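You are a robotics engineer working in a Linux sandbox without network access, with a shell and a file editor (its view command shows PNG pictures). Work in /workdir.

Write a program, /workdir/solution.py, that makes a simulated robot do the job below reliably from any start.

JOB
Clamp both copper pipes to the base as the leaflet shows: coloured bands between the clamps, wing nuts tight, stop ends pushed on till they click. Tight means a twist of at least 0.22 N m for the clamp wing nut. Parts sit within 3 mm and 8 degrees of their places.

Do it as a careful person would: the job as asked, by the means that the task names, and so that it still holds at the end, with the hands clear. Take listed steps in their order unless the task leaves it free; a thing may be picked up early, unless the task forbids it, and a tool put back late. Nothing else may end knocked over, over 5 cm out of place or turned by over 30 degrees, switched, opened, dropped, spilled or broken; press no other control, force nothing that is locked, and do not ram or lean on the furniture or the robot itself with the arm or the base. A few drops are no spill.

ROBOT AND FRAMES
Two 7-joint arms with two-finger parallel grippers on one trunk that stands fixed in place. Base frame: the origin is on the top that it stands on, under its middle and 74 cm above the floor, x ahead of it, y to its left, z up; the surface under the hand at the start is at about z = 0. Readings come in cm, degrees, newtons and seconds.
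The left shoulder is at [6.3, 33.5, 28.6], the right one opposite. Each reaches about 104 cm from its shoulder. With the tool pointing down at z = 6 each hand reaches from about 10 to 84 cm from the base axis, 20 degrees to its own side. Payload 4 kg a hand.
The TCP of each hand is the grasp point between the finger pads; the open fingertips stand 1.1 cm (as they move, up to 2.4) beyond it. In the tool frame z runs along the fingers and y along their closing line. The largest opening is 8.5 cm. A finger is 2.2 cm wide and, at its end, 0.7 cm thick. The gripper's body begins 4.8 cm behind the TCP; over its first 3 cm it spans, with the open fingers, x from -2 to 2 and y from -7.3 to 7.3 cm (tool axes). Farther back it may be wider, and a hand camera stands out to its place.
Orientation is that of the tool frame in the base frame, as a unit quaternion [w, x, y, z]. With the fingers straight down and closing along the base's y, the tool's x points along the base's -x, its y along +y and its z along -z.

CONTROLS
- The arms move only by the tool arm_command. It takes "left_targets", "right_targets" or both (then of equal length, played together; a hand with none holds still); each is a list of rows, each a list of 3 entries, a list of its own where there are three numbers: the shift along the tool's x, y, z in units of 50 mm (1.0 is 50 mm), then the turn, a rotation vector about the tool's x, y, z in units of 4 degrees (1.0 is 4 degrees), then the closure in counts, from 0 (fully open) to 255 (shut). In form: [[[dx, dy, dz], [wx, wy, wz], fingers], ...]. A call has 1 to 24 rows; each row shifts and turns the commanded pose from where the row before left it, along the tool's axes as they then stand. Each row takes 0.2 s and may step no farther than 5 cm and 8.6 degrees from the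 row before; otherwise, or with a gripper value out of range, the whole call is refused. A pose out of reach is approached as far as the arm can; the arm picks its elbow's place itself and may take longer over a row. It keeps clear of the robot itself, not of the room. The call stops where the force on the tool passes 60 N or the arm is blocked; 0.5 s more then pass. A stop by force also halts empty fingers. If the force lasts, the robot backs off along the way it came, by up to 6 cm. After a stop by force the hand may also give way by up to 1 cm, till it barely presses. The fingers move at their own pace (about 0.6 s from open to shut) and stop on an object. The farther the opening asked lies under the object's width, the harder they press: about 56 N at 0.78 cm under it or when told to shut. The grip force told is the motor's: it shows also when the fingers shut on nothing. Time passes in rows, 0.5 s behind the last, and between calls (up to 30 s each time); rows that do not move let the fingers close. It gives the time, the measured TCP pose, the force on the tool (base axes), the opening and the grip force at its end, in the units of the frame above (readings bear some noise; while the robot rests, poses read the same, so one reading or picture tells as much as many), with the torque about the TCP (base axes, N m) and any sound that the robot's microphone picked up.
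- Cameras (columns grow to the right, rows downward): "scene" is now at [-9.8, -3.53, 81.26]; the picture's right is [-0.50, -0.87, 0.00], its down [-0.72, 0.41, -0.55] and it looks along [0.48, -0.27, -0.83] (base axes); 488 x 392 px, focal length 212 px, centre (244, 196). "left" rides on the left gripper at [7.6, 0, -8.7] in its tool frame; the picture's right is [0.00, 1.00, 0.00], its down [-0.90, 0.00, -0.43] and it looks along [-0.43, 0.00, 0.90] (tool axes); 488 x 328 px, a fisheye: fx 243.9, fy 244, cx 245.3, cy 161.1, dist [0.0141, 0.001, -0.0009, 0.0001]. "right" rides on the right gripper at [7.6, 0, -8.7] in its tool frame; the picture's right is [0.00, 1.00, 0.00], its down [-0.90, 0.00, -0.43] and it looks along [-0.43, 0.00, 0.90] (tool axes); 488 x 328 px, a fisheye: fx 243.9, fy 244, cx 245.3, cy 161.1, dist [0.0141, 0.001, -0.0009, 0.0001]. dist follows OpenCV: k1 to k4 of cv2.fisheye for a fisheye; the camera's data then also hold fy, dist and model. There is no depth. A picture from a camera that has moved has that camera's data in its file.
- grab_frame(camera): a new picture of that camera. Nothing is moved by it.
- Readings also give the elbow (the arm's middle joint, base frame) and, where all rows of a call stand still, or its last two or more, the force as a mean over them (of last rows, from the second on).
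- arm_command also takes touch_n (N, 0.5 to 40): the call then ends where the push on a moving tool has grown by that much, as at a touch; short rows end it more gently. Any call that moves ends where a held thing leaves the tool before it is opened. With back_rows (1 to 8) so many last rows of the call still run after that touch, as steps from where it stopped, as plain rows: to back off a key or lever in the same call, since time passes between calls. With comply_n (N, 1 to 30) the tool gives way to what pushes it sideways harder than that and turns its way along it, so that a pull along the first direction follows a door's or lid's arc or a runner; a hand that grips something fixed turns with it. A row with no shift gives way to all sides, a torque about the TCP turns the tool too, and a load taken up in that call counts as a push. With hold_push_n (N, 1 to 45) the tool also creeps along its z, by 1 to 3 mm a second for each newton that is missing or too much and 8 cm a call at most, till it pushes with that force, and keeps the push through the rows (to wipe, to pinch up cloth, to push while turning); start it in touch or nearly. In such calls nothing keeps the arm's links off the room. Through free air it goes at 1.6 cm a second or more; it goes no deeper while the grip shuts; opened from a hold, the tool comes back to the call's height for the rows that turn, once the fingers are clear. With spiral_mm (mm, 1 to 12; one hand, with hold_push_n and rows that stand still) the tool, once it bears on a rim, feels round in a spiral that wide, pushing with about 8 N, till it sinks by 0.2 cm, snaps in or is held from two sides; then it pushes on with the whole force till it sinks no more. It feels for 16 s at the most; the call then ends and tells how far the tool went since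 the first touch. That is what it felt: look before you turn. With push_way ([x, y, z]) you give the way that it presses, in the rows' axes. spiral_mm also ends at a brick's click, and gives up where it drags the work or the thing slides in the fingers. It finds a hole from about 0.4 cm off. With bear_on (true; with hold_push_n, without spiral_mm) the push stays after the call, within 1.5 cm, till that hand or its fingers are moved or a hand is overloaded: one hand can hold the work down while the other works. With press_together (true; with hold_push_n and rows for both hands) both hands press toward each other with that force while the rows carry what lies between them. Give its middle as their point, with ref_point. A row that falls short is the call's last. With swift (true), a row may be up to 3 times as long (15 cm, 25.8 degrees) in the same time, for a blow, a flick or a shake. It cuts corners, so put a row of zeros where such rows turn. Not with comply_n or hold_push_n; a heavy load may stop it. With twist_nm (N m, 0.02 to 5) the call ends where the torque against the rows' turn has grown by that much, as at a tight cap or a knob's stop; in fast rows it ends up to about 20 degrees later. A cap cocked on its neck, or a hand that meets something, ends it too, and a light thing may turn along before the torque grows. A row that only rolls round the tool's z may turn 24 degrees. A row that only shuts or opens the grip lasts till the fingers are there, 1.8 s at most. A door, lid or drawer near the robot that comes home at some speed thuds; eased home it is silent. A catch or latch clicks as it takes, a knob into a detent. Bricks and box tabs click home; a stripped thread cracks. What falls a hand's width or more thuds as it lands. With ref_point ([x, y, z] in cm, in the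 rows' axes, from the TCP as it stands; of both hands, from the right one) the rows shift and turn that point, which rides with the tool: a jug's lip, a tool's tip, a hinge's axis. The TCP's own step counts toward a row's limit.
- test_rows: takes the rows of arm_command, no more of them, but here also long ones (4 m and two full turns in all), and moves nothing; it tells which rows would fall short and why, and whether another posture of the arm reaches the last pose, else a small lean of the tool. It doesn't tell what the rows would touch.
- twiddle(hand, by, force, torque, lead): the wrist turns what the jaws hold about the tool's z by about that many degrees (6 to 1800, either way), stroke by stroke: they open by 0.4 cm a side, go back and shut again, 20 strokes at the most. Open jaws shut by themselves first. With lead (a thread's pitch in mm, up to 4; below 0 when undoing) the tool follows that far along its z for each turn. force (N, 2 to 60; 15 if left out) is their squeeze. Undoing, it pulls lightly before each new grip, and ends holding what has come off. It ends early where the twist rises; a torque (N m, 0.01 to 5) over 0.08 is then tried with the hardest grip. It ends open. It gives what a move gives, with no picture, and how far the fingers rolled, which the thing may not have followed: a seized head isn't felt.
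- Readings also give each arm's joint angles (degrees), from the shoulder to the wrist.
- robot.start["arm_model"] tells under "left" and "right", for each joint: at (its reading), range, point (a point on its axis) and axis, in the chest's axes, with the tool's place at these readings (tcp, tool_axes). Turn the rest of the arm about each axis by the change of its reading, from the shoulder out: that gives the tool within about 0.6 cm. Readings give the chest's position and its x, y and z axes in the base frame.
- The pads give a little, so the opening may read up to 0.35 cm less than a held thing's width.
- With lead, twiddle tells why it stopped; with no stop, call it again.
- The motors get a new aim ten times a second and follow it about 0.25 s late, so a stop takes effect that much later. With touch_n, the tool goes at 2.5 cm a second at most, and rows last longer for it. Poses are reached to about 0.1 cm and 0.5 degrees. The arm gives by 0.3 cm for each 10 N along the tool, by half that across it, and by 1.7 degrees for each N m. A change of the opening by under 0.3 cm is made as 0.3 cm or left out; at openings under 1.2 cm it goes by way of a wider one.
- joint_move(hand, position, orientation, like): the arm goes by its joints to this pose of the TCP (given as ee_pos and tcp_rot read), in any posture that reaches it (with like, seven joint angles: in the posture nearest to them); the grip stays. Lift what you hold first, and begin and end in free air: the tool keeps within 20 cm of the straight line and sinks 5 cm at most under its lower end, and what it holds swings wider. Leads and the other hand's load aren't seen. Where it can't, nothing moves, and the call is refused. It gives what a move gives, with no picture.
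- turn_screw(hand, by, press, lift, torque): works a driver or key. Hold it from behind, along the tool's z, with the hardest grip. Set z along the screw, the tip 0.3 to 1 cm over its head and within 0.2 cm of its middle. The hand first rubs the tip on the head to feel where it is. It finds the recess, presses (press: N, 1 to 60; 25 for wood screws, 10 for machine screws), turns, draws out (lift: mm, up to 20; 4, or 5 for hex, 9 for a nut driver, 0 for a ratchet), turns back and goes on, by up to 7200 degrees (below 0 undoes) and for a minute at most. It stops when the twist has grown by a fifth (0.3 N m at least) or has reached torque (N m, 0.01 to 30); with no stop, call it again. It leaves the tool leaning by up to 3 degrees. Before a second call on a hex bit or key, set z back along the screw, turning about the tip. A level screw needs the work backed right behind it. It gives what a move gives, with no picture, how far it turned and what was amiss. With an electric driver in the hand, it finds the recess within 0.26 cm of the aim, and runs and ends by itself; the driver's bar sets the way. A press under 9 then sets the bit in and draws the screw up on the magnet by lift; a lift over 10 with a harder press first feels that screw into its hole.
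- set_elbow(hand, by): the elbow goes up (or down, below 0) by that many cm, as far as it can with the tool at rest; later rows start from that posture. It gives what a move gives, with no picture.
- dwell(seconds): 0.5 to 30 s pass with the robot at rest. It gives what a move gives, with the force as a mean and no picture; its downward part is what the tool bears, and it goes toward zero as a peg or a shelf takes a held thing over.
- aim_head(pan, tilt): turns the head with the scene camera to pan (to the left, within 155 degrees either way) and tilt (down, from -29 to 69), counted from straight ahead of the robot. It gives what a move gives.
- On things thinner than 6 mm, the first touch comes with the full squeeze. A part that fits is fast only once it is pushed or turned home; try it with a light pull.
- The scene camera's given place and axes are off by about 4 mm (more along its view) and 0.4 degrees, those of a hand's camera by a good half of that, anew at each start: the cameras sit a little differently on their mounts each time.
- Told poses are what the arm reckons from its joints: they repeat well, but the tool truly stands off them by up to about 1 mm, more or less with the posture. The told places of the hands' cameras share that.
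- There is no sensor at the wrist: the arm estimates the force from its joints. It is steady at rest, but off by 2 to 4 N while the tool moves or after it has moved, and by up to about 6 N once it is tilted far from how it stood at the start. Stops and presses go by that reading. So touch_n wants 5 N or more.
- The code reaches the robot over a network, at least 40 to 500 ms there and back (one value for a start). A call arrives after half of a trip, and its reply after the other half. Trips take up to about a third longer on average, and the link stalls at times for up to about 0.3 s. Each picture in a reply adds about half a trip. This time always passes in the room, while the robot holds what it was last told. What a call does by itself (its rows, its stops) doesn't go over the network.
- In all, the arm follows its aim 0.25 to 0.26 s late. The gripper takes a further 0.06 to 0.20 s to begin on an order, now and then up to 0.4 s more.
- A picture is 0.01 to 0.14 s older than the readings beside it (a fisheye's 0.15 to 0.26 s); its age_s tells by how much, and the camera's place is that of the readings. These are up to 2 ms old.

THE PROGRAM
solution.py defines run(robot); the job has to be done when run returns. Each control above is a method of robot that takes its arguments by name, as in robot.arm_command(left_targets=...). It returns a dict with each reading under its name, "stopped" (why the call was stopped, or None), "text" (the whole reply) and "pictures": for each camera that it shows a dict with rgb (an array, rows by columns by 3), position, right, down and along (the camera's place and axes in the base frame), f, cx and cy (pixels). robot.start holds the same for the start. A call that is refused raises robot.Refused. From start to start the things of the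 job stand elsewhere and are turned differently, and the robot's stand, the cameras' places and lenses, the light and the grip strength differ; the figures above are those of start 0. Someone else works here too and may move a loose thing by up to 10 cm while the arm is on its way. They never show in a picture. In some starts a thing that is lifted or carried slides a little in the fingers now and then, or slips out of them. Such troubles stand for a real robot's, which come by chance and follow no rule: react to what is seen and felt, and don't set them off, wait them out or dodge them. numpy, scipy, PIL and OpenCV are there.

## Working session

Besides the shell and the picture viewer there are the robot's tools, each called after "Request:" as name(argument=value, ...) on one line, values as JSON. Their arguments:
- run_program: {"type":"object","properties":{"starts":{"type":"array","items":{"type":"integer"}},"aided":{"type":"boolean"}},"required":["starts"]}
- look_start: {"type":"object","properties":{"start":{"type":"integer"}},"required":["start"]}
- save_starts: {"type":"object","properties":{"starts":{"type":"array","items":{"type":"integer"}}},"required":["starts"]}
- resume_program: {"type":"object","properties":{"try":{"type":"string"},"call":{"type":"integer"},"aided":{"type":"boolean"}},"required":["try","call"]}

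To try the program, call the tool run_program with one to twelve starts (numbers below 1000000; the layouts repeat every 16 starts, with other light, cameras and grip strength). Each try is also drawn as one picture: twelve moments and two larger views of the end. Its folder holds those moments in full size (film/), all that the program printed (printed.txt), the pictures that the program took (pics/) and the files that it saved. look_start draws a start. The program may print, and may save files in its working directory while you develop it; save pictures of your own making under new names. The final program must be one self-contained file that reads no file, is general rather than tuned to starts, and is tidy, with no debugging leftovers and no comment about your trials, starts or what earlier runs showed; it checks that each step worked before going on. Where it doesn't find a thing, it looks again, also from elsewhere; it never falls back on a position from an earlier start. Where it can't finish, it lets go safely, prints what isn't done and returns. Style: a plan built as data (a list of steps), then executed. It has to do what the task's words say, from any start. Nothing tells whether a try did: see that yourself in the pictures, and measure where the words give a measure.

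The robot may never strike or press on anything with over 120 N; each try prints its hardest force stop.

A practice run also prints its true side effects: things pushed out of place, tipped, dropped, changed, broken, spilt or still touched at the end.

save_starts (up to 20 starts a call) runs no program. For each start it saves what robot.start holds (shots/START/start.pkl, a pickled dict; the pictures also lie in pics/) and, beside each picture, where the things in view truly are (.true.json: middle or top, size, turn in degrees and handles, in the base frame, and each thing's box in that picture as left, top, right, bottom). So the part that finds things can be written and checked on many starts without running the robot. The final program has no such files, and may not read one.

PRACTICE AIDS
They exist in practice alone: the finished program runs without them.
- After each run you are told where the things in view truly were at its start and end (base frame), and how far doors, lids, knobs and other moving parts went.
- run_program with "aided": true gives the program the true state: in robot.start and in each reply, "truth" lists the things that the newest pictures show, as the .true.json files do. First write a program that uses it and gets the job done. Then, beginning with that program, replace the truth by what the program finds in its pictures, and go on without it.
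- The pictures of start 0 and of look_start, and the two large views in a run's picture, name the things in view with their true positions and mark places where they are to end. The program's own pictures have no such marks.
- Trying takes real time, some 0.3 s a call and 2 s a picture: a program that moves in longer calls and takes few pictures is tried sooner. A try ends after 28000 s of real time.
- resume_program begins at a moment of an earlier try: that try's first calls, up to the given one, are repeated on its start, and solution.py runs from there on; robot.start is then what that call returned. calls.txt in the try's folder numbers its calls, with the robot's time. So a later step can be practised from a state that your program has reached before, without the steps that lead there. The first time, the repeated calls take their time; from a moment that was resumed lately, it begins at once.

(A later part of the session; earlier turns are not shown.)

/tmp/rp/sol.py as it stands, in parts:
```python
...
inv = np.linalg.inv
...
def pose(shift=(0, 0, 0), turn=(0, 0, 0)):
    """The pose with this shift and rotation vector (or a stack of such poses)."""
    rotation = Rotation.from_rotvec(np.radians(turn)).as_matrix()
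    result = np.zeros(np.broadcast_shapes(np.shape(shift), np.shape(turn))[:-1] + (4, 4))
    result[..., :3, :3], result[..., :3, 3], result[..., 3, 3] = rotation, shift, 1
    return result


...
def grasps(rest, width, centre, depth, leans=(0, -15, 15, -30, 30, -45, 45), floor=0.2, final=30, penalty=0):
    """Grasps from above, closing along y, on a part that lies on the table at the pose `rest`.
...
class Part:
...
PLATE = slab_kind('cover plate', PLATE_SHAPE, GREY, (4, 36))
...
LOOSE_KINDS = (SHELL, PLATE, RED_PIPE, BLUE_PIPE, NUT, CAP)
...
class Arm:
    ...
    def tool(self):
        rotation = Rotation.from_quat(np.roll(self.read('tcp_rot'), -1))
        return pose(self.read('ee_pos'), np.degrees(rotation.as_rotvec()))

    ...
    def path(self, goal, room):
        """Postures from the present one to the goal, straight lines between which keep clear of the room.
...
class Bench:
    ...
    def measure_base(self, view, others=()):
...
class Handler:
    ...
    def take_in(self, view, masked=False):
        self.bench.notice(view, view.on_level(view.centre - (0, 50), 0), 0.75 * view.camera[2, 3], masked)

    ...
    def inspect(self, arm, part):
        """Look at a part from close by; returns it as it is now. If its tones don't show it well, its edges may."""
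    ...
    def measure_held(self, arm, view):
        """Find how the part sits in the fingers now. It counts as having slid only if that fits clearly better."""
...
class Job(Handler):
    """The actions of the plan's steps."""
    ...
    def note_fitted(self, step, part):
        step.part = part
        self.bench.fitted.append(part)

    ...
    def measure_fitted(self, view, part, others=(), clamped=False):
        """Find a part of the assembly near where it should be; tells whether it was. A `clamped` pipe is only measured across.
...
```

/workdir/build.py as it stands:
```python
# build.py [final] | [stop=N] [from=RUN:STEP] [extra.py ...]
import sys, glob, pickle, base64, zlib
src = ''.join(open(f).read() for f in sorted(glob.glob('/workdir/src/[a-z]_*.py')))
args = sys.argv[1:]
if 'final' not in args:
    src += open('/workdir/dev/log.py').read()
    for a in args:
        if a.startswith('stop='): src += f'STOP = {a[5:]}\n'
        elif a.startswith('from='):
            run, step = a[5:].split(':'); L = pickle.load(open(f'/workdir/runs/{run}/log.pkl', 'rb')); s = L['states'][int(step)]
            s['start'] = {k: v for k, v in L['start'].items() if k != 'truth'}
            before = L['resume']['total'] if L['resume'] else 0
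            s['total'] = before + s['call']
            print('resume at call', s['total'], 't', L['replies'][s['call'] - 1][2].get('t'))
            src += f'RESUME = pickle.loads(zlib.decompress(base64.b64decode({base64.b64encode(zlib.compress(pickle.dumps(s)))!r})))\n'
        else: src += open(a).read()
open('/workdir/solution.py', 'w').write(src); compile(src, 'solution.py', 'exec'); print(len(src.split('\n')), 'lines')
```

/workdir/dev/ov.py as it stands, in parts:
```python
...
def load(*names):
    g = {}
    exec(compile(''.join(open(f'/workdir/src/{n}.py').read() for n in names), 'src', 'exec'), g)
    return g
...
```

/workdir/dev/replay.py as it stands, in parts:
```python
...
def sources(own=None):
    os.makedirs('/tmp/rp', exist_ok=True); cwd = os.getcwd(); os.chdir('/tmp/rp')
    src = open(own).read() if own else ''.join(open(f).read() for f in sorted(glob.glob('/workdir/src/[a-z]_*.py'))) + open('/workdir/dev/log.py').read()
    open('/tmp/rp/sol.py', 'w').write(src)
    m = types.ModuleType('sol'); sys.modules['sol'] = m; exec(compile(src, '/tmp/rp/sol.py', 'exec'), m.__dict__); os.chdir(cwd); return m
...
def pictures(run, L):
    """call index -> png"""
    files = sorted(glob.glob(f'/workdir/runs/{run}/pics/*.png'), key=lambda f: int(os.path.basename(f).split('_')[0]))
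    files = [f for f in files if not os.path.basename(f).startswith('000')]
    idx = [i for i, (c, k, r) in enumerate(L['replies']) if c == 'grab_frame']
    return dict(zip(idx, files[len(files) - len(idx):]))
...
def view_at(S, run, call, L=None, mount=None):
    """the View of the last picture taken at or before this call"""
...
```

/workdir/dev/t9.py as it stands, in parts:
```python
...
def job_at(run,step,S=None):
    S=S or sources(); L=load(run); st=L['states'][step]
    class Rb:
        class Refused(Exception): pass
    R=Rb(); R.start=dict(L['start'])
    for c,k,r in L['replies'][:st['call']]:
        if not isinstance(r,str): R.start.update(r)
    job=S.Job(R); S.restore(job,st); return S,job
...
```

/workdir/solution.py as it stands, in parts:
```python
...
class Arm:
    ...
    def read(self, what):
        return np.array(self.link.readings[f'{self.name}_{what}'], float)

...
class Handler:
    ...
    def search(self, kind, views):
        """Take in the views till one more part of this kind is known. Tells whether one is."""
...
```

View /tmp/m.png

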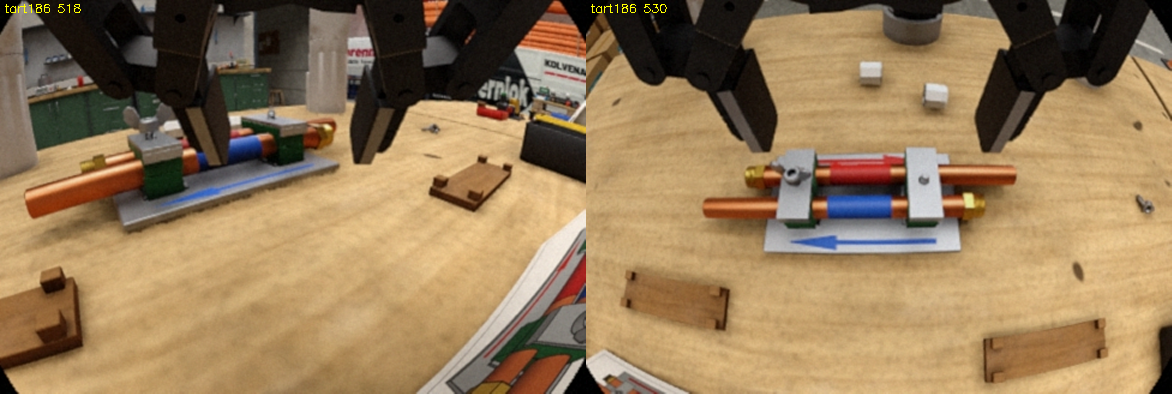

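```bash
cd /workdir; cat > dev/t45.py <<'EOF'
# fuzz: vision calls on views that do not belong to the state
import sys; sys.path.insert(0,'/workdir/dev')
from t9 import *
import traceback, time, warnings, collections
from multiprocessing import Pool
def one(seed):
    rng=np.random.default_rng(seed); S=sources(); S.OUT=open(os.devnull,'w'); t0=time.time(); errs=collections.Counter(); n=0
    runs=[os.path.basename(d) for d in sorted(glob.glob('/workdir/runs/04[34]_*'))]
    warnings.simplefilter('error')
    while time.time()-t0<500:
        run=rng.choice(runs); L=load(run); P=pictures(run,L)
        for _ in range(6):
            S,job=job_at(run,int(rng.integers(1,20)),S); b=job.bench
            v=view_at(S,run,int(rng.choice(list(P)))+1,L); m=rng.random()
            if m<.12: v.rgb[:]=rng.choice([0,255,128])
            elif m<.3: v.camera=v.camera@S.pose(rng.normal(0,4,3),rng.normal(0,50,3))
            kind=S.LOOSE_KINDS[rng.integers(6)]; arm=job.arms[0]
            def held():
                g=kind.grasps[rng.integers(len(kind.grasps))]; arm.held=S.Part(kind,S.inv(g.tool)); job.measure_held(arm,v)
            def insp():
                arm.look=lambda:v; job.inspect(arm,S.Part(kind,S.pose(v.tool[:3,3]*(1,1,0)+rng.normal(0,12,3)*(1,1,0),S.Z*rng.uniform(0,360))@kind.rests[0]))
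            for name,f in (('fitted',lambda:job.measure_fitted(v,S.Part(kind,S.pose(rng.normal(0,6,3)*(1,1,.2)+(0,0,4),rng.normal(0,60,3))))),
                           ('take_in',lambda:job.take_in(v,rng.random()<.5)),('held',held),('inspect',insp),('base',lambda:b.measure_base(v))):
                n+=1
                try: f()
                except S.Mishap: pass
                except Exception as e:
                    tb=traceback.extract_tb(e.__traceback__); own=[x for x in tb if x.filename.endswith('sol.py')][-1]
                    errs[(name,type(e).__name__,str(e)[:70],own.name,own.line[:80])]+=1
    return n,errs
R=Pool(2).map(one,(1,2)); print(sum(r[0] for r in R))
for k,c in (R[0][1]+R[1][1]).most_common(): print(c,k)
EOF
timeout 575 python3 dev/t45.py 2>&1 | cut -c1-260
```

```text
Exception ignored in: <_io.FileIO name='/workdir/runs/043_start178/log.pkl' mode='rb' closefd=True>
Traceback (most recent call last):
  File "/workdir/dev/replay.py", line 9, in load
    def load(run): return pickle.load(open(f'/workdir/runs/{run}/log.pkl', 'rb'))
ResourceWarning: unclosed file <_io.BufferedReader name='/workdir/runs/043_start178/log.pkl'>
Exception ignored in: <_io.FileIO name='/workdir/runs/044_start187/log.pkl' mode='rb' closefd=True>
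Traceback (most recent call last):
  File "/workdir/dev/replay.py", line 9, in load
    def load(run): return pickle.load(open(f'/workdir/runs/{run}/log.pkl', 'rb'))
ResourceWarning: unclosed file <_io.BufferedReader name='/workdir/runs/044_start187/log.pkl'>
Exception ignored in: <_io.FileIO name='/workdir/runs/043_start178/log.pkl' mode='rb' closefd=True>
Traceback (most recent call last):
  File "/workdir/dev/replay.py", line 9, in load
    def load(run): return pickle.load(open(f'/workdir/runs/{run}/log.pkl', 'rb'))
ResourceWarning: unclosed file <_io.BufferedReader name='/workdir/runs/043_start178/log.pkl'>
Exception ignored in: <_io.FileIO name='/workdir/runs/044_start187/log.pkl' mode='rb' closefd=True>
Traceback (most recent call last):
  File "/workdir/dev/replay.py", line 9, in load
    def load(run): return pickle.load(open(f'/workdir/runs/{run}/log.pkl', 'rb'))
ResourceWarning: unclosed file <_io.BufferedReader name='/workdir/runs/044_start187/log.pkl'>
Exception ignored in: <_io.FileIO name='/workdir/runs/044_start187/log.pkl' mode='rb' closefd=True>
Traceback (most recent call last):
  File "/workdir/dev/replay.py", line 9, in load
    def load(run): return pickle.load(open(f'/workdir/runs/{run}/log.pkl', 'rb'))
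ResourceWarning: unclosed file <_io.BufferedReader name='/workdir/runs/044_start187/log.pkl'>
Exception ignored in: <_io.FileIO name='/workdir/runs/043_start178/log.pkl' mode='rb' closefd=True>
Traceback (most recent call last):
  File "/workdir/dev/replay.py", line 9, in load
    def load(run): return pickle.load(open(f'/workdir/runs/{run}/log.pkl', 'rb'))
ResourceWarning: unclosed file <_io.BufferedReader name='/workdir/runs/043_start178/log.pkl'>
Exception ignored in: <_io.FileIO name='/workdir/runs/043_start178/log.pkl' mode='rb' closefd=True>
Traceback (most recent call last):
  File "/workdir/dev/replay.py", line 9, in load
    def load(run): return pickle.load(open(f'/workdir/runs/{run}/log.pkl', 'rb'))
ResourceWarning: unclosed file <_io.BufferedReader name='/workdir/runs/043_start178/log.pkl'>
Exception ignored in: <_io.FileIO name='/workdir/runs/044_start187/log.pkl' mode='rb' closefd=True>
Traceback (most recent call last):
  File "/workdir/dev/replay.py", line 9, in load
    def load(run): return pickle.load(open(f'/workdir/runs/{run}/log.pkl', 'rb'))
ResourceWarning: unclosed file <_io.BufferedReader name='/workdir/runs/044_start187/log.pkl'>
Exception ignored in: <_io.FileIO name='/workdir/runs/043_start178/log.pkl' mode='rb' closefd=True>
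Traceback (most recent call last):
  File "/workdir/dev/replay.py", line 9, in load
    def load(run): return pickle.load(open(f'/workdir/runs/{run}/log.pkl', 'rb'))
ResourceWarning: unclosed file <_io.BufferedReader name='/workdir/runs/043_start178/log.pkl'>
Exception ignored in: <_io.FileIO name='/workdir/runs/043_start178/log.pkl' mode='rb' closefd=True>
Traceback (most recent call last):
  File "/workdir/dev/replay.py", line 9, in load
    def load(run): return pickle.load(open(f'/workdir/runs/{run}/log.pkl', 'rb'))
ResourceWarning: unclosed file <_io.BufferedReader name='/workdir/runs/043_start178/log.pkl'>
Exception ignored in: <_io.FileIO name='/workdir/runs/044_start187/log.pkl' mode='rb' closefd=True>
Traceback (most recent call last):
  File "/workdir/dev/replay.py", line 9, in load
    def load(run): return pickle.load(open(f'/workdir/runs/{run}/log.pkl', 'rb'))
ResourceWarning: unclosed file <_io.BufferedReader name='/workdir/runs/044_start187/log.pkl'>
Exception ignored in: <_io.FileIO name='/workdir/runs/043_start178/log.pkl' mode='rb' closefd=True>
Traceback (most recent call last):
  File "/workdir/dev/replay.py", line 9, in load
    def load(run): return pickle.load(open(f'/workdir/runs/{run}/log.pkl', 'rb'))
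ResourceWarning: unclosed file <_io.BufferedReader name='/workdir/runs/043_start178/log.pkl'>
Exception ignored in: <_io.FileIO name='/workdir/runs/044_start187/log.pkl' mode='rb' closefd=True>
Traceback (most recent call last):
  File "/workdir/dev/replay.py", line 9, in load
    def load(run): return pickle.load(open(f'/workdir/runs/{run}/log.pkl', 'rb'))
ResourceWarning: unclosed file <_io.BufferedReader name='/workdir/runs/044_start187/log.pkl'>
Exception ignored in: <_io.FileIO name='/workdir/runs/044_start187/log.pkl' mode='rb' closefd=True>
Traceback (most recent call last):
  File "/workdir/dev/replay.py", line 9, in load
    def load(run): return pickle.load(open(f'/workdir/runs/{run}/log.pkl', 'rb'))
ResourceWarning: unclosed file <_io.BufferedReader name='/workdir/runs/044_start187/log.pkl'>
Exception ignored in: <_io.FileIO name='/workdir/runs/044_start184/log.pkl' mode='rb' closefd=True>
Traceback (most recent call last):
  File "/workdir/dev/replay.py", line 9, in load
    def load(run): return pickle.load(open(f'/workdir/runs/{run}/log.pkl', 'rb'))
ResourceWarning: unclosed file <_io.BufferedReader name='/workdir/runs/044_start184/log.pkl'>
Exception ignored in: <_io.FileIO name='/workdir/runs/044_start184/log.pkl' mode='rb' closefd=True>
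Traceback (most recent call last):
  File "/workdir/dev/replay.py", line 9, in load
    def load(run): return pickle.load(open(f'/workdir/runs/{run}/log.pkl', 'rb'))
ResourceWarning: unclosed file <_io.BufferedReader name='/workdir/runs/044_start184/log.pkl'>
Exception ignored in: <_io.FileIO name='/workdir/runs/043_start173/log.pkl' mode='rb' closefd=True>
Traceback (most recent call last):
  File "/workdir/dev/replay.py", line 9, in load
    def load(run): return pickle.load(open(f'/workdir/runs/{run}/log.pkl', 'rb'))
ResourceWarning: unclosed file <_io.BufferedReader name='/workdir/runs/043_start173/log.pkl'>
Exception ignored in: <_io.FileIO name='/workdir/runs/043_start173/log.pkl' mode='rb' closefd=True>
Traceback (most recent call last):
  File "/workdir/dev/replay.py", line 9, in load
    def load(run): return pickle.load(open(f'/workdir/runs/{run}/log.pkl', 'rb'))
ResourceWarning: unclosed file <_io.BufferedReader name='/workdir/runs/043_start173/log.pkl'>
Exception ignored in: <_io.FileIO name='/workdir/runs/044_start184/log.pkl' mode='rb' closefd=True>
Traceback (most recent call last):
  File "/workdir/dev/replay.py", line 9, in load
    def load(run): return pickle.load(open(f'/workdir/runs/{run}/log.pkl', 'rb'))
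ResourceWarning: unclosed file <_io.BufferedReader name='/workdir/runs/044_start184/log.pkl'>
Exception ignored in: <_io.FileIO name='/workdir/runs/044_start184/log.pkl' mode='rb' closefd=True>
Traceback (most recent call last):
  File "/workdir/dev/replay.py", line 9, in load
    def load(run): return pickle.load(open(f'/workdir/runs/{run}/log.pkl', 'rb'))
ResourceWarning: unclosed file <_io.BufferedReader name='/workdir/runs/044_start184/log.pkl'>
Exception ignored in: <_io.FileIO name='/workdir/runs/043_start173/log.pkl' mode='rb' closefd=True>
Traceback (most recent call last):
  File "/workdir/dev/replay.py", line 9, in load
    def load(run): return pickle.load(open(f'/workdir/runs/{run}/log.pkl', 'rb'))
ResourceWarning: unclosed file <_io.BufferedReader name='/workdir/runs/043_start173/log.pkl'>
Exception ignored in: <_io.FileIO name='/workdir/runs/043_start173/log.pkl' mode='rb' closefd=True>
Traceback (most recent call last):
  File "/workdir/dev/replay.py", line 9, in load
    def load(run): return pickle.load(open(f'/workdir/runs/{run}/log.pkl', 'rb'))
ResourceWarning: unclosed file <_io.BufferedReader name='/workdir/runs/043_start173/log.pkl'>
Exception ignored in: <_io.FileIO name='/workdir/runs/043_start173/log.pkl' mode='rb' closefd=True>
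Traceback (most recent call last):
  File "/workdir/dev/replay.py", line 9, in load
    def load(run): return pickle.load(open(f'/workdir/runs/{run}/log.pkl', 'rb'))
ResourceWarning: unclosed file <_io.BufferedReader name='/workdir/runs/043_start173/log.pkl'>
Exception ignored in: <_io.FileIO name='/workdir/runs/044_start184/log.pkl' mode='rb' closefd=True>
Traceback (most recent call last):
  File "/workdir/dev/replay.py", line 9, in load
    def load(run): return pickle.load(open(f'/workdir/runs/{run}/log.pkl', 'rb'))
ResourceWarning: unclosed file <_io.BufferedReader name='/workdir/runs/044_start184/log.pkl'>
Exception ignored in: <_io.FileIO name='/workdir/runs/044_start184/log.pkl' mode='rb' closefd=True>
Traceback (most recent call last):
  File "/workdir/dev/replay.py", line 9, in load
    def load(run): return pickle.load(open(f'/workdir/runs/{run}/log.pkl', 'rb'))
ResourceWarning: unclosed file <_io.BufferedReader name='/workdir/runs/044_start184/log.pkl'>
Exception ignored in: <_io.FileIO name='/workdir/runs/043_start173/log.pkl' mode='rb' closefd=True>
Traceback (most recent call last):
  File "/workdir/dev/replay.py", line 9, in load
    def load(run): return pickle.load(open(f'/workdir/runs/{run}/log.pkl', 'rb'))
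ResourceWarning: unclosed file <_io.BufferedReader name='/workdir/runs/043_start173/log.pkl'>
Exception ignored in: <_io.FileIO name='/workdir/runs/044_start184/log.pkl' mode='rb' closefd=True>
Traceback (most recent call last):
  File "/workdir/dev/replay.py", line 9, in load
    def load(run): return pickle.load(open(f'/workdir/runs/{run}/log.pkl', 'rb'))
ResourceWarning: unclosed file <_io.BufferedReader name='/workdir/runs/044_start184/log.pkl'>
Exception ignored in: <_io.FileIO name='/workdir/runs/043_start173/log.pkl' mode='rb' closefd=True>
Traceback (most recent call last):
  File "/workdir/dev/replay.py", line 9, in load
    def load(run): return pickle.load(open(f'/workdir/runs/{run}/log.pkl', 'rb'))
ResourceWarning: unclosed file <_io.BufferedReader name='/workdir/runs/043_start173/log.pkl'>
Exception ignored in: <_io.FileIO name='/workdir/runs/044_start184/log.pkl' mode='rb' closefd=True>
Traceback (most recent call last):
  File "/workdir/dev/replay.py", line 9, in load
    def load(run): return pickle.load(open(f'/workdir/runs/{run}/log.pkl', 'rb'))
ResourceWarning: unclosed file <_io.BufferedReader name='/workdir/runs/044_start184/log.pkl'>
Exception ignored in: <_io.FileIO name='/workdir/runs/044_start184/log.pkl' mode='rb' closefd=True>
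Traceback (most recent call last):
  File "/workdir/dev/replay.py", line 9, in load
    def load(run): return pickle.load(open(f'/workdir/runs/{run}/log.pkl', 'rb'))
ResourceWarning: unclosed file <_io.BufferedReader name='/workdir/runs/044_start184/log.pkl'>
Exception ignored in: <_io.FileIO name='/workdir/runs/044_start184/log.pkl' mode='rb' closefd=True>
Traceback (most recent call last):
  File "/workdir/dev/replay.py", line 9, in load
    def load(run): return pickle.load(open(f'/workdir/runs/{run}/log.pkl', 'rb'))
ResourceWarning: unclosed file <_io.BufferedReader name='/workdir/runs/044_start184/log.pkl'>
Exception ignored in: <_io.FileIO name='/workdir/runs/044_start184/log.pkl' mode='rb' closefd=True>
Traceback (most recent call last):
  File "/workdir/dev/replay.py", line 9, in load
    def load(run): return pickle.load(open(f'/workdir/runs/{run}/log.pkl', 'rb'))
ResourceWarning: unclosed file <_io.BufferedReader name='/workdir/runs/044_start184/log.pkl'>
Exception ignored in: <_io.FileIO name='/workdir/runs/044_start189/log.pkl' mode='rb' closefd=True>
Traceback (most recent call last):
  File "/workdir/dev/replay.py", line 9, in load
    def load(run): return pickle.load(open(f'/workdir/runs/{run}/log.pkl', 'rb'))
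ResourceWarning: unclosed file <_io.BufferedReader name='/workdir/runs/044_start189/log.pkl'>
Exception ignored in: <_io.FileIO name='/workdir/runs/044_start189/log.pkl' mode='rb' closefd=True>
Traceback (most recent call last):
  File "/workdir/dev/replay.py", line 9, in load
    def load(run): return pickle.load(open(f'/workdir/runs/{run}/log.pkl', 'rb'))
ResourceWarning: unclosed file <_io.BufferedReader name='/workdir/runs/044_start189/log.pkl'>
Exception ignored in: <_io.FileIO name='/workdir/runs/044_start184/log.pkl' mode='rb' closefd=True>
Traceback (most recent call last):
  File "/workdir/dev/replay.py", line 9, in load
    def load(run): return pickle.load(open(f'/workdir/runs/{run}/log.pkl', 'rb'))
ResourceWarning: unclosed file <_io.BufferedReader name='/workdir/runs/044_start184/log.pkl'>
Exception ignored in: <_io.FileIO name='/workdir/runs/044_start189/log.pkl' mode='rb' closefd=True>
Traceback (most recent call last):
  File "/workdir/dev/replay.py", line 9, in load
    def load(run): return pickle.load(open(f'/workdir/runs/{run}/log.pkl', 'rb'))
ResourceWarning: unclosed file <_io.BufferedReader name='/workdir/runs/044_start189/log.pkl'>
Exception ignored in: <_io.FileIO name='/workdir/runs/044_start184/log.pkl' mode='rb' closefd=True>
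Traceback (most recent call last):
  File "/workdir/dev/replay.py", line 9, in load
    def load(run): return pickle.load(open(f'/workdir/runs/{run}/log.pkl', 'rb'))
ResourceWarning: unclosed file <_io.BufferedReader name='/workdir/runs/044_start184/log.pkl'>
Exception ignored in: <_io.FileIO name='/workdir/runs/044_start184/log.pkl' mode='rb' closefd=True>
Traceback (most recent call last):
  File "/workdir/dev/replay.py", line 9, in load
    def load(run): return pickle.load(open(f'/workdir/runs/{run}/log.pkl', 'rb'))
ResourceWarning: unclosed file <_io.BufferedReader name='/workdir/runs/044_start184/log.pkl'>
Exception ignored in: <_io.FileIO name='/workdir/runs/044_start189/log.pkl' mode='rb' closefd=True>
Traceback (most recent call last):
  File "/workdir/dev/replay.py", line 9, in load
    def load(run): return pickle.load(open(f'/workdir/runs/{run}/log.pkl', 'rb'))
ResourceWarning: unclosed file <_io.BufferedReader name='/workdir/runs/044_start189/log.pkl'>
Exception ignored in: <_io.FileIO name='/workdir/runs/044_start189/log.pkl' mode='rb' closefd=True>
Traceback (most recent call last):
  File "/workdir/dev/replay.py", line 9, in load
    def load(run): return pickle.load(open(f'/workdir/runs/{run}/log.pkl', 'rb'))
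ResourceWarning: unclosed file <_io.BufferedReader name='/workdir/runs/044_start189/log.pkl'>
Exception ignored in: <_io.FileIO name='/workdir/runs/043_start167/log.pkl' mode='rb' closefd=True>
Traceback (most recent call last):
  File "/workdir/dev/replay.py", line 9, in load
    def load(run): return pickle.load(open(f'/workdir/runs/{run}/log.pkl', 'rb'))
ResourceWarning: unclosed file <_io.BufferedReader name='/workdir/runs/043_start167/log.pkl'>
Exception ignored in: <_io.FileIO name='/workdir/runs/043_start167/log.pkl' mode='rb' closefd=True>
Traceback (most recent call last):
  File "/workdir/dev/replay.py", line 9, in load
    def load(run): return pickle.load(open(f'/workdir/runs/{run}/log.pkl', 'rb'))
< truncated lines 210-878 >
...r/dev/replay.py", line 9, in load
    def load(run): return pickle.load(open(f'/workdir/runs/{run}/log.pkl', 'rb'))
ResourceWarning: unclosed file <_io.BufferedReader name='/workdir/runs/044_start190/log.pkl'>
Exception ignored in: <_io.FileIO name='/workdir/runs/044_start190/log.pkl' mode='rb' closefd=True>
Traceback (most recent call last):
  File "/workdir/dev/replay.py", line 9, in load
    def load(run): return pickle.load(open(f'/workdir/runs/{run}/log.pkl', 'rb'))
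ResourceWarning: unclosed file <_io.BufferedReader name='/workdir/runs/044_start190/log.pkl'>
Exception ignored in: <_io.FileIO name='/workdir/runs/043_start175/log.pkl' mode='rb' closefd=True>
Traceback (most recent call last):
  File "/workdir/dev/replay.py", line 9, in load
    def load(run): return pickle.load(open(f'/workdir/runs/{run}/log.pkl', 'rb'))
ResourceWarning: unclosed file <_io.BufferedReader name='/workdir/runs/043_start175/log.pkl'>
Exception ignored in: <_io.FileIO name='/workdir/runs/043_start175/log.pkl' mode='rb' closefd=True>
Traceback (most recent call last):
  File "/workdir/dev/replay.py", line 9, in load
    def load(run): return pickle.load(open(f'/workdir/runs/{run}/log.pkl', 'rb'))
ResourceWarning: unclosed file <_io.BufferedReader name='/workdir/runs/043_start175/log.pkl'>
Exception ignored in: <_io.FileIO name='/workdir/runs/043_start175/log.pkl' mode='rb' closefd=True>
Traceback (most recent call last):
  File "/workdir/dev/replay.py", line 9, in load
    def load(run): return pickle.load(open(f'/workdir/runs/{run}/log.pkl', 'rb'))
ResourceWarning: unclosed file <_io.BufferedReader name='/workdir/runs/043_start175/log.pkl'>
Exception ignored in: <_io.FileIO name='/workdir/runs/044_start190/log.pkl' mode='rb' closefd=True>
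Traceback (most recent call last):
  File "/workdir/dev/replay.py", line 9, in load
    def load(run): return pickle.load(open(f'/workdir/runs/{run}/log.pkl', 'rb'))
ResourceWarning: unclosed file <_io.BufferedReader name='/workdir/runs/044_start190/log.pkl'>
Exception ignored in: <_io.FileIO name='/workdir/runs/044_start190/log.pkl' mode='rb' closefd=True>
Traceback (most recent call last):
  File "/workdir/dev/replay.py", line 9, in load
    def load(run): return pickle.load(open(f'/workdir/runs/{run}/log.pkl', 'rb'))
ResourceWarning: unclosed file <_io.BufferedReader name='/workdir/runs/044_start190/log.pkl'>
Exception ignored in: <_io.FileIO name='/workdir/runs/043_start175/log.pkl' mode='rb' closefd=True>
Traceback (most recent call last):
  File "/workdir/dev/replay.py", line 9, in load
    def load(run): return pickle.load(open(f'/workdir/runs/{run}/log.pkl', 'rb'))
ResourceWarning: unclosed file <_io.BufferedReader name='/workdir/runs/043_start175/log.pkl'>
Exception ignored in: <_io.FileIO name='/workdir/runs/044_start190/log.pkl' mode='rb' closefd=True>
Traceback (most recent call last):
  File "/workdir/dev/replay.py", line 9, in load
    def load(run): return pickle.load(open(f'/workdir/runs/{run}/log.pkl', 'rb'))
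ResourceWarning: unclosed file <_io.BufferedReader name='/workdir/runs/044_start190/log.pkl'>
Exception ignored in: <_io.FileIO name='/workdir/runs/044_start190/log.pkl' mode='rb' closefd=True>
Traceback (most recent call last):
  File "/workdir/dev/replay.py", line 9, in load
    def load(run): return pickle.load(open(f'/workdir/runs/{run}/log.pkl', 'rb'))
ResourceWarning: unclosed file <_io.BufferedReader name='/workdir/runs/044_start190/log.pkl'>
Exception ignored in: <_io.FileIO name='/workdir/runs/043_start175/log.pkl' mode='rb' closefd=True>
Traceback (most recent call last):
  File "/workdir/dev/replay.py", line 9, in load
    def load(run): return pickle.load(open(f'/workdir/runs/{run}/log.pkl', 'rb'))
ResourceWarning: unclosed file <_io.BufferedReader name='/workdir/runs/043_start175/log.pkl'>
Exception ignored in: <_io.FileIO name='/workdir/runs/044_start190/log.pkl' mode='rb' closefd=True>
Traceback (most recent call last):
  File "/workdir/dev/replay.py", line 9, in load
    def load(run): return pickle.load(open(f'/workdir/runs/{run}/log.pkl', 'rb'))
ResourceWarning: unclosed file <_io.BufferedReader name='/workdir/runs/044_start190/log.pkl'>
Exception ignored in: <_io.FileIO name='/workdir/runs/043_start175/log.pkl' mode='rb' closefd=True>
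Traceback (most recent call last):
  File "/workdir/dev/replay.py", line 9, in load
    def load(run): return pickle.load(open(f'/workdir/runs/{run}/log.pkl', 'rb'))
ResourceWarning: unclosed file <_io.BufferedReader name='/workdir/runs/043_start175/log.pkl'>
Exception ignored in: <_io.FileIO name='/workdir/runs/043_start178/log.pkl' mode='rb' closefd=True>
Traceback (most recent call last):
  File "/workdir/dev/replay.py", line 9, in load
    def load(run): return pickle.load(open(f'/workdir/runs/{run}/log.pkl', 'rb'))
ResourceWarning: unclosed file <_io.BufferedReader name='/workdir/runs/043_start178/log.pkl'>
Exception ignored in: <_io.FileIO name='/workdir/runs/043_start178/log.pkl' mode='rb' closefd=True>
Traceback (most recent call last):
  File "/workdir/dev/replay.py", line 9, in load
    def load(run): return pickle.load(open(f'/workdir/runs/{run}/log.pkl', 'rb'))
ResourceWarning: unclosed file <_io.BufferedReader name='/workdir/runs/043_start178/log.pkl'>
Exception ignored in: <_io.FileIO name='/workdir/runs/043_start175/log.pkl' mode='rb' closefd=True>
Traceback (most recent call last):
  File "/workdir/dev/replay.py", line 9, in load
    def load(run): return pickle.load(open(f'/workdir/runs/{run}/log.pkl', 'rb'))
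ResourceWarning: unclosed file <_io.BufferedReader name='/workdir/runs/043_start175/log.pkl'>
Exception ignored in: <_io.FileIO name='/workdir/runs/043_start178/log.pkl' mode='rb' closefd=True>
Traceback (most recent call last):
  File "/workdir/dev/replay.py", line 9, in load
    def load(run): return pickle.load(open(f'/workdir/runs/{run}/log.pkl', 'rb'))
ResourceWarning: unclosed file <_io.BufferedReader name='/workdir/runs/043_start178/log.pkl'>
Exception ignored in: <_io.FileIO name='/workdir/runs/043_start174/log.pkl' mode='rb' closefd=True>
Traceback (most recent call last):
  File "/workdir/dev/replay.py", line 9, in load
    def load(run): return pickle.load(open(f'/workdir/runs/{run}/log.pkl', 'rb'))
ResourceWarning: unclosed file <_io.BufferedReader name='/workdir/runs/043_start174/log.pkl'>
Exception ignored in: <_io.FileIO name='/workdir/runs/043_start174/log.pkl' mode='rb' closefd=True>
Traceback (most recent call last):
  File "/workdir/dev/replay.py", line 9, in load
    def load(run): return pickle.load(open(f'/workdir/runs/{run}/log.pkl', 'rb'))
ResourceWarning: unclosed file <_io.BufferedReader name='/workdir/runs/043_start174/log.pkl'>
Exception ignored in: <_io.FileIO name='/workdir/runs/043_start178/log.pkl' mode='rb' closefd=True>
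Traceback (most recent call last):
  File "/workdir/dev/replay.py", line 9, in load
    def load(run): return pickle.load(open(f'/workdir/runs/{run}/log.pkl', 'rb'))
ResourceWarning: unclosed file <_io.BufferedReader name='/workdir/runs/043_start178/log.pkl'>
Exception ignored in: <_io.FileIO name='/workdir/runs/043_start178/log.pkl' mode='rb' closefd=True>
Traceback (most recent call last):
  File "/workdir/dev/replay.py", line 9, in load
    def load(run): return pickle.load(open(f'/workdir/runs/{run}/log.pkl', 'rb'))
ResourceWarning: unclosed file <_io.BufferedReader name='/workdir/runs/043_start178/log.pkl'>
Exception ignored in: <_io.FileIO name='/workdir/runs/043_start174/log.pkl' mode='rb' closefd=True>
Traceback (most recent call last):
  File "/workdir/dev/replay.py", line 9, in load
    def load(run): return pickle.load(open(f'/workdir/runs/{run}/log.pkl', 'rb'))
ResourceWarning: unclosed file <_io.BufferedReader name='/workdir/runs/043_start174/log.pkl'>
Exception ignored in: <_io.FileIO name='/workdir/runs/043_start174/log.pkl' mode='rb' closefd=True>
Traceback (most recent call last):
  File "/workdir/dev/replay.py", line 9, in load
    def load(run): return pickle.load(open(f'/workdir/runs/{run}/log.pkl', 'rb'))
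ResourceWarning: unclosed file <_io.BufferedReader name='/workdir/runs/043_start174/log.pkl'>
Exception ignored in: <_io.FileIO name='/workdir/runs/043_start178/log.pkl' mode='rb' closefd=True>
Traceback (most recent call last):
  File "/workdir/dev/replay.py", line 9, in load
    def load(run): return pickle.load(open(f'/workdir/runs/{run}/log.pkl', 'rb'))
ResourceWarning: unclosed file <_io.BufferedReader name='/workdir/runs/043_start178/log.pkl'>
Exception ignored in: <_io.FileIO name='/workdir/runs/043_start178/log.pkl' mode='rb' closefd=True>
Traceback (most recent call last):
  File "/workdir/dev/replay.py", line 9, in load
    def load(run): return pickle.load(open(f'/workdir/runs/{run}/log.pkl', 'rb'))
ResourceWarning: unclosed file <_io.BufferedReader name='/workdir/runs/043_start178/log.pkl'>
Exception ignored in: <_io.FileIO name='/workdir/runs/043_start174/log.pkl' mode='rb' closefd=True>
Traceback (most recent call last):
  File "/workdir/dev/replay.py", line 9, in load
    def load(run): return pickle.load(open(f'/workdir/runs/{run}/log.pkl', 'rb'))
ResourceWarning: unclosed file <_io.BufferedReader name='/workdir/runs/043_start174/log.pkl'>
Exception ignored in: <_io.FileIO name='/workdir/runs/043_start176/log.pkl' mode='rb' closefd=True>
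Traceback (most recent call last):
  File "/workdir/dev/replay.py", line 9, in load
    def load(run): return pickle.load(open(f'/workdir/runs/{run}/log.pkl', 'rb'))
ResourceWarning: unclosed file <_io.BufferedReader name='/workdir/runs/043_start176/log.pkl'>
Exception ignored in: <_io.FileIO name='/workdir/runs/043_start176/log.pkl' mode='rb' closefd=True>
Traceback (most recent call last):
  File "/workdir/dev/replay.py", line 9, in load
    def load(run): return pickle.load(open(f'/workdir/runs/{run}/log.pkl', 'rb'))
ResourceWarning: unclosed file <_io.BufferedReader name='/workdir/runs/043_start176/log.pkl'>
Exception ignored in: <_io.FileIO name='/workdir/runs/043_start174/log.pkl' mode='rb' closefd=True>
Traceback (most recent call last):
  File "/workdir/dev/replay.py", line 9, in load
    def load(run): return pickle.load(open(f'/workdir/runs/{run}/log.pkl', 'rb'))
ResourceWarning: unclosed file <_io.BufferedReader name='/workdir/runs/043_start174/log.pkl'>
Exception ignored in: <_io.FileIO name='/workdir/runs/043_start174/log.pkl' mode='rb' closefd=True>
Traceback (most recent call last):
  File "/workdir/dev/replay.py", line 9, in load
    def load(run): return pickle.load(open(f'/workdir/runs/{run}/log.pkl', 'rb'))
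ResourceWarning: unclosed file <_io.BufferedReader name='/workdir/runs/043_start174/log.pkl'>
Exception ignored in: <_io.FileIO name='/workdir/runs/043_start176/log.pkl' mode='rb' closefd=True>
Traceback (most recent call last):
  File "/workdir/dev/replay.py", line 9, in load
    def load(run): return pickle.load(open(f'/workdir/runs/{run}/log.pkl', 'rb'))
ResourceWarning: unclosed file <_io.BufferedReader name='/workdir/runs/043_start176/log.pkl'>
Exception ignored in: <_io.FileIO name='/workdir/runs/043_start176/log.pkl' mode='rb' closefd=True>
Traceback (most recent call last):
  File "/workdir/dev/replay.py", line 9, in load
    def load(run): return pickle.load(open(f'/workdir/runs/{run}/log.pkl', 'rb'))
ResourceWarning: unclosed file <_io.BufferedReader name='/workdir/runs/043_start176/log.pkl'>
Exception ignored in: <_io.FileIO name='/workdir/runs/043_start176/log.pkl' mode='rb' closefd=True>
Traceback (most recent call last):
  File "/workdir/dev/replay.py", line 9, in load
    def load(run): return pickle.load(open(f'/workdir/runs/{run}/log.pkl', 'rb'))
ResourceWarning: unclosed file <_io.BufferedReader name='/workdir/runs/043_start176/log.pkl'>
Exception ignored in: <_io.FileIO name='/workdir/runs/043_start178/log.pkl' mode='rb' closefd=True>
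Traceback (most recent call last):
  File "/workdir/dev/replay.py", line 9, in load
    def load(run): return pickle.load(open(f'/workdir/runs/{run}/log.pkl', 'rb'))
ResourceWarning: unclosed file <_io.BufferedReader name='/workdir/runs/043_start178/log.pkl'>
Exception ignored in: <_io.FileIO name='/workdir/runs/043_start178/log.pkl' mode='rb' closefd=True>
Traceback (most recent call last):
  File "/workdir/dev/replay.py", line 9, in load
    def load(run): return pickle.load(open(f'/workdir/runs/{run}/log.pkl', 'rb'))
ResourceWarning: unclosed file <_io.BufferedReader name='/workdir/runs/043_start178/log.pkl'>
Exception ignored in: <_io.FileIO name='/workdir/runs/043_start176/log.pkl' mode='rb' closefd=True>
Traceback (most recent call last):
  File "/workdir/dev/replay.py", line 9, in load
    def load(run): return pickle.load(open(f'/workdir/runs/{run}/log.pkl', 'rb'))
ResourceWarning: unclosed file <_io.BufferedReader name='/workdir/runs/043_start176/log.pkl'>
Exception ignored in: <_io.FileIO name='/workdir/runs/043_start178/log.pkl' mode='rb' closefd=True>
Traceback (most recent call last):
  File "/workdir/dev/replay.py", line 9, in load
    def load(run): return pickle.load(open(f'/workdir/runs/{run}/log.pkl', 'rb'))
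ResourceWarning: unclosed file <_io.BufferedReader name='/workdir/runs/043_start178/log.pkl'>
Exception ignored in: <_io.FileIO name='/workdir/runs/043_start176/log.pkl' mode='rb' closefd=True>
Traceback (most recent call last):
  File "/workdir/dev/replay.py", line 9, in load
    def load(run): return pickle.load(open(f'/workdir/runs/{run}/log.pkl', 'rb'))
ResourceWarning: unclosed file <_io.BufferedReader name='/workdir/runs/043_start176/log.pkl'>
Exception ignored in: <_io.FileIO name='/workdir/runs/043_start178/log.pkl' mode='rb' closefd=True>
Traceback (most recent call last):
  File "/workdir/dev/replay.py", line 9, in load
    def load(run): return pickle.load(open(f'/workdir/runs/{run}/log.pkl', 'rb'))
ResourceWarning: unclosed file <_io.BufferedReader name='/workdir/runs/043_start178/log.pkl'>
Exception ignored in: <_io.FileIO name='/workdir/runs/043_start178/log.pkl' mode='rb' closefd=True>
Traceback (most recent call last):
  File "/workdir/dev/replay.py", line 9, in load
    def load(run): return pickle.load(open(f'/workdir/runs/{run}/log.pkl', 'rb'))
ResourceWarning: unclosed file <_io.BufferedReader name='/workdir/runs/043_start178/log.pkl'>
Exception ignored in: <_io.FileIO name='/workdir/runs/043_start178/log.pkl' mode='rb' closefd=True>
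Traceback (most recent call last):
  File "/workdir/dev/replay.py", line 9, in load
    def load(run): return pickle.load(open(f'/workdir/runs/{run}/log.pkl', 'rb'))
ResourceWarning: unclosed file <_io.BufferedReader name='/workdir/runs/043_start178/log.pkl'>
Exception ignored in: <_io.FileIO name='/workdir/runs/043_start178/log.pkl' mode='rb' closefd=True>
Traceback (most recent call last):
  File "/workdir/dev/replay.py", line 9, in load
    def load(run): return pickle.load(open(f'/workdir/runs/{run}/log.pkl', 'rb'))
ResourceWarning: unclosed file <_io.BufferedReader name='/workdir/runs/043_start178/log.pkl'>
930
```

```bash
cd /workdir; cat > dev/fake_plate.py <<'EOF'
_put_on = Job.put_on; FAKED = []
def faking_put_on(self, step):
    if step.kind is PLATE and not FAKED:
        FAKED.append(1); step.arm = self.arms[0]; self.note_fitted(step, Part(PLATE, step.places[0]))
        self.bench.loose = [p for p in self.bench.loose if p.kind is not PLATE]
        return
    _put_on(self, step)
Job.put_on = faking_put_on
EOF
python3 build.py from=044_start179:10 stop=15 dev/fake_plate.py
```

```text
resume at call 350 t None
2212 lines
```

Request:
resume_program(try="044_start179", call=350)

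```text
start 179: the program ran to its end; ended at 1391 s after 378 calls; force stops 0; side effects: none; picture: runs/045_start179/film.png
truly, at the start (base frame, cm): clamp shell middle [10.9, 14.7, 0.9], turned 4.0 degrees; clamp shell middle [22.1, 37.1, 0.9], turned -109.0 degrees; clamp cover plate middle [29.3, 56.5, 0.5], turned 93.0 degrees; clamp shell middle [24.9, -2.5, 0.9], turned -37.0 degrees; clamp shell middle [23.3, -15.6, 0.9], turned -51.0 degrees; clamp cover plate middle [4.6, -14.4, 0.5], turned 159.0 degrees; red banded pipe middle [40.4, 34.4, 1.9], turned -101.0 degrees; blue banded pipe middle [42.4, 0.3, 1.9], turned -81.0 degrees; clamp wing nut middle [33.3, 44.9, 0.6], turned 77.0 degrees; clamp wing nut middle [31.9, -0.3, 0.6], turned -114.0 degrees; pipe stop end middle [13.1, 25.9, 1.5], turned 112.0 degrees; pipe stop end middle [17.5, 0.6, 1.5], turned 94.0 degrees; red pipe holder middle [40.5, 34.7, 0.8], turned -101.0 degrees; blue pipe holder middle [42.5, 0.0, 0.8], turned -81.0 degrees; pipe run leaflet middle [61.3, 19.3, 13.3], turned -97.0 degrees; clamp base middle [28.0, 17.0, 2.8], turned -90.0 degrees
truly, at the end (base frame, cm): clamp shell middle [27.6, 22.7, 1.7], turned 92.0 degrees; clamp shell middle [27.6, 22.8, 3.5], turned 91.0 degrees; clamp cover plate middle [27.7, 22.7, 4.2], turned -90.0 degrees; clamp shell middle [28.0, 10.8, 1.7], turned -88.0 degrees; clamp shell middle [28.0, 10.7, 3.5], turned 92.0 degrees; clamp cover plate middle [28.0, 10.8, 4.2], turned -88.0 degrees; red banded pipe middle [26.0, 18.9, 2.6], turned 171.0 degrees; blue banded pipe middle [29.7, 14.6, 2.6], turned -13.0 degrees; clamp wing nut middle [27.6, 22.7, 5.8], turned -179.0 degrees; clamp wing nut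 middle [28.0, 10.7, 5.8], turned -113.0 degrees; pipe stop end middle [13.1, 25.9, 1.5], turned 112.0 degrees; pipe stop end middle [17.5, 0.6, 1.5], turned 94.0 degrees; clamp base middle [27.8, 16.7, 2.8], turned -88.0 degrees; red pipe holder middle [40.5, 34.7, 0.8], turned -101.0 degrees; blue pipe holder middle [42.5, 0.0, 0.8], turned -81.0 degrees; pipe run leaflet middle [61.3, 19.3, 13.3], turned -97.0 degrees
start a wing nut on stud 2: the cover plate is not found at its place
Done.
```

```bash
cd /workdir; python3 build.py final; python3 - <<'EOF'
import ast,re,collections
s=open('solution.py').read(); t=ast.parse(s)
loads=collections.Counter([n.id for n in ast.walk(t) if isinstance(n,ast.Name) and isinstance(n.ctx,ast.Load)]+[n.attr for n in ast.walk(t) if isinstance(n,ast.Attribute) and isinstance(n.ctx,ast.Load)])
defs=[n.name for n in ast.walk(t) if isinstance(n,(ast.FunctionDef,ast.ClassDef))]+[n.id for n in ast.walk(t) if isinstance(n,ast.Name) and isinstance(n.ctx,ast.Store)]+[n.attr for n in ast.walk(t) if isinstance(n,ast.Attribute) and isinstance(n.ctx,ast.Store)]+[a.asname or a.name for n in ast.walk(t) if isinstance(n,(ast.Import,ast.ImportFrom)) for a in n.names]
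print('never read:',sorted({d for d in defs if not loads[d]}))
for f in ast.walk(t):
    if isinstance(f,ast.FunctionDef):
        L={n.id for n in ast.walk(f) if isinstance(n,ast.Name) and isinstance(n.ctx,ast.Load)}
        u={n.id for n in ast.walk(f) if isinstance(n,ast.Name) and isinstance(n.ctx,ast.Store)}|{a.arg for a in f.args.args}
        if u-L-{'_','self'}: print(f.name,u-L-{'_','self'})
print('longest',max(map(len,s.split('\n'))),'over 125:',sum(len(l)>125 for l in s.split('\n')))
print([l.strip() for l in s.split('\n') if re.search(r'#|print\(|open\(|truth|trial|debug|TODO',l)])
ns={}; exec(s,ns)
class J:
    def __init__(s,r): pass
    def recover(s): pass
    def __getattr__(s,n): return lambda *a:None
plan=ns['make_plan']()
for i,st in enumerate(plan): st.action=(lambda j,s:None) if i<17 else (lambda j,s:(_ for _ in ()).throw(ns['Mishap']('stub')))
ns['Job']=J; ns['make_plan']=lambda:plan
import io,contextlib
o=io.StringIO()
with contextlib.redirect_stdout(o): ns['run'](None)
print(o.getvalue().split('\n')[-3:])
EOF
```

```text
2096 lines
never read: ['_', '__init__', 'run']
prepare {'step'}
clear_site {'step'}
stand_clear {'step'}
longest 134 over 125: 18
['# ---------------------------------------------------------------- geometry', '# ---------------------------------------------------------------- shapes of the things', '# ---------------------------------------------------------------- kinds of parts', '# ---------------------------------------------------------------- pictures and model fitting', "# An edge's direction is that in which its neighbours between the same two faces lie.", '# ---------------------------------------------------------------- finding parts', '# ---------------------------------------------------------------- arms and their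 room', '# ---------------------------------------------------------------- what is known of the bench', '# ---------------------------------------------------------------- fetching and carrying parts', '# ---- looking', '# ---- planning', '# ---- moving parts', '# ---------------------------------------------------------------- the job', '# ---- wing nuts', '# ---- stop ends', "print(f'{step.text}: {mishap}')", "print('Not done:', '; '.join(step.text for step in plan if not step.done))", "print('Done.')"]
['see the stop end home on the red pipe: stub', 'Not done: see the stop end home on the red pipe; push a stop end onto the blue pipe; see the stop end home on the blue pipe', '']
```

```bash
cd /workdir && cp solution.py keep/final_046.py && wc -l solution.py && python3 -c "import ast,sys;ast.parse(open('solution.py').read());print('ok')" && grep -n "open(\|pickle\|\.save\|imwrite\|truth" solution.py | head -20; ls
```

```text
2095 solution.py
ok
build.py
cl.py
crop.py
dev
e1.py
ed.py
keep
mont.py
pic.py
pics
runs
shots
sm.sh
solution.py
src
start0
tr.py
up.py
v
```

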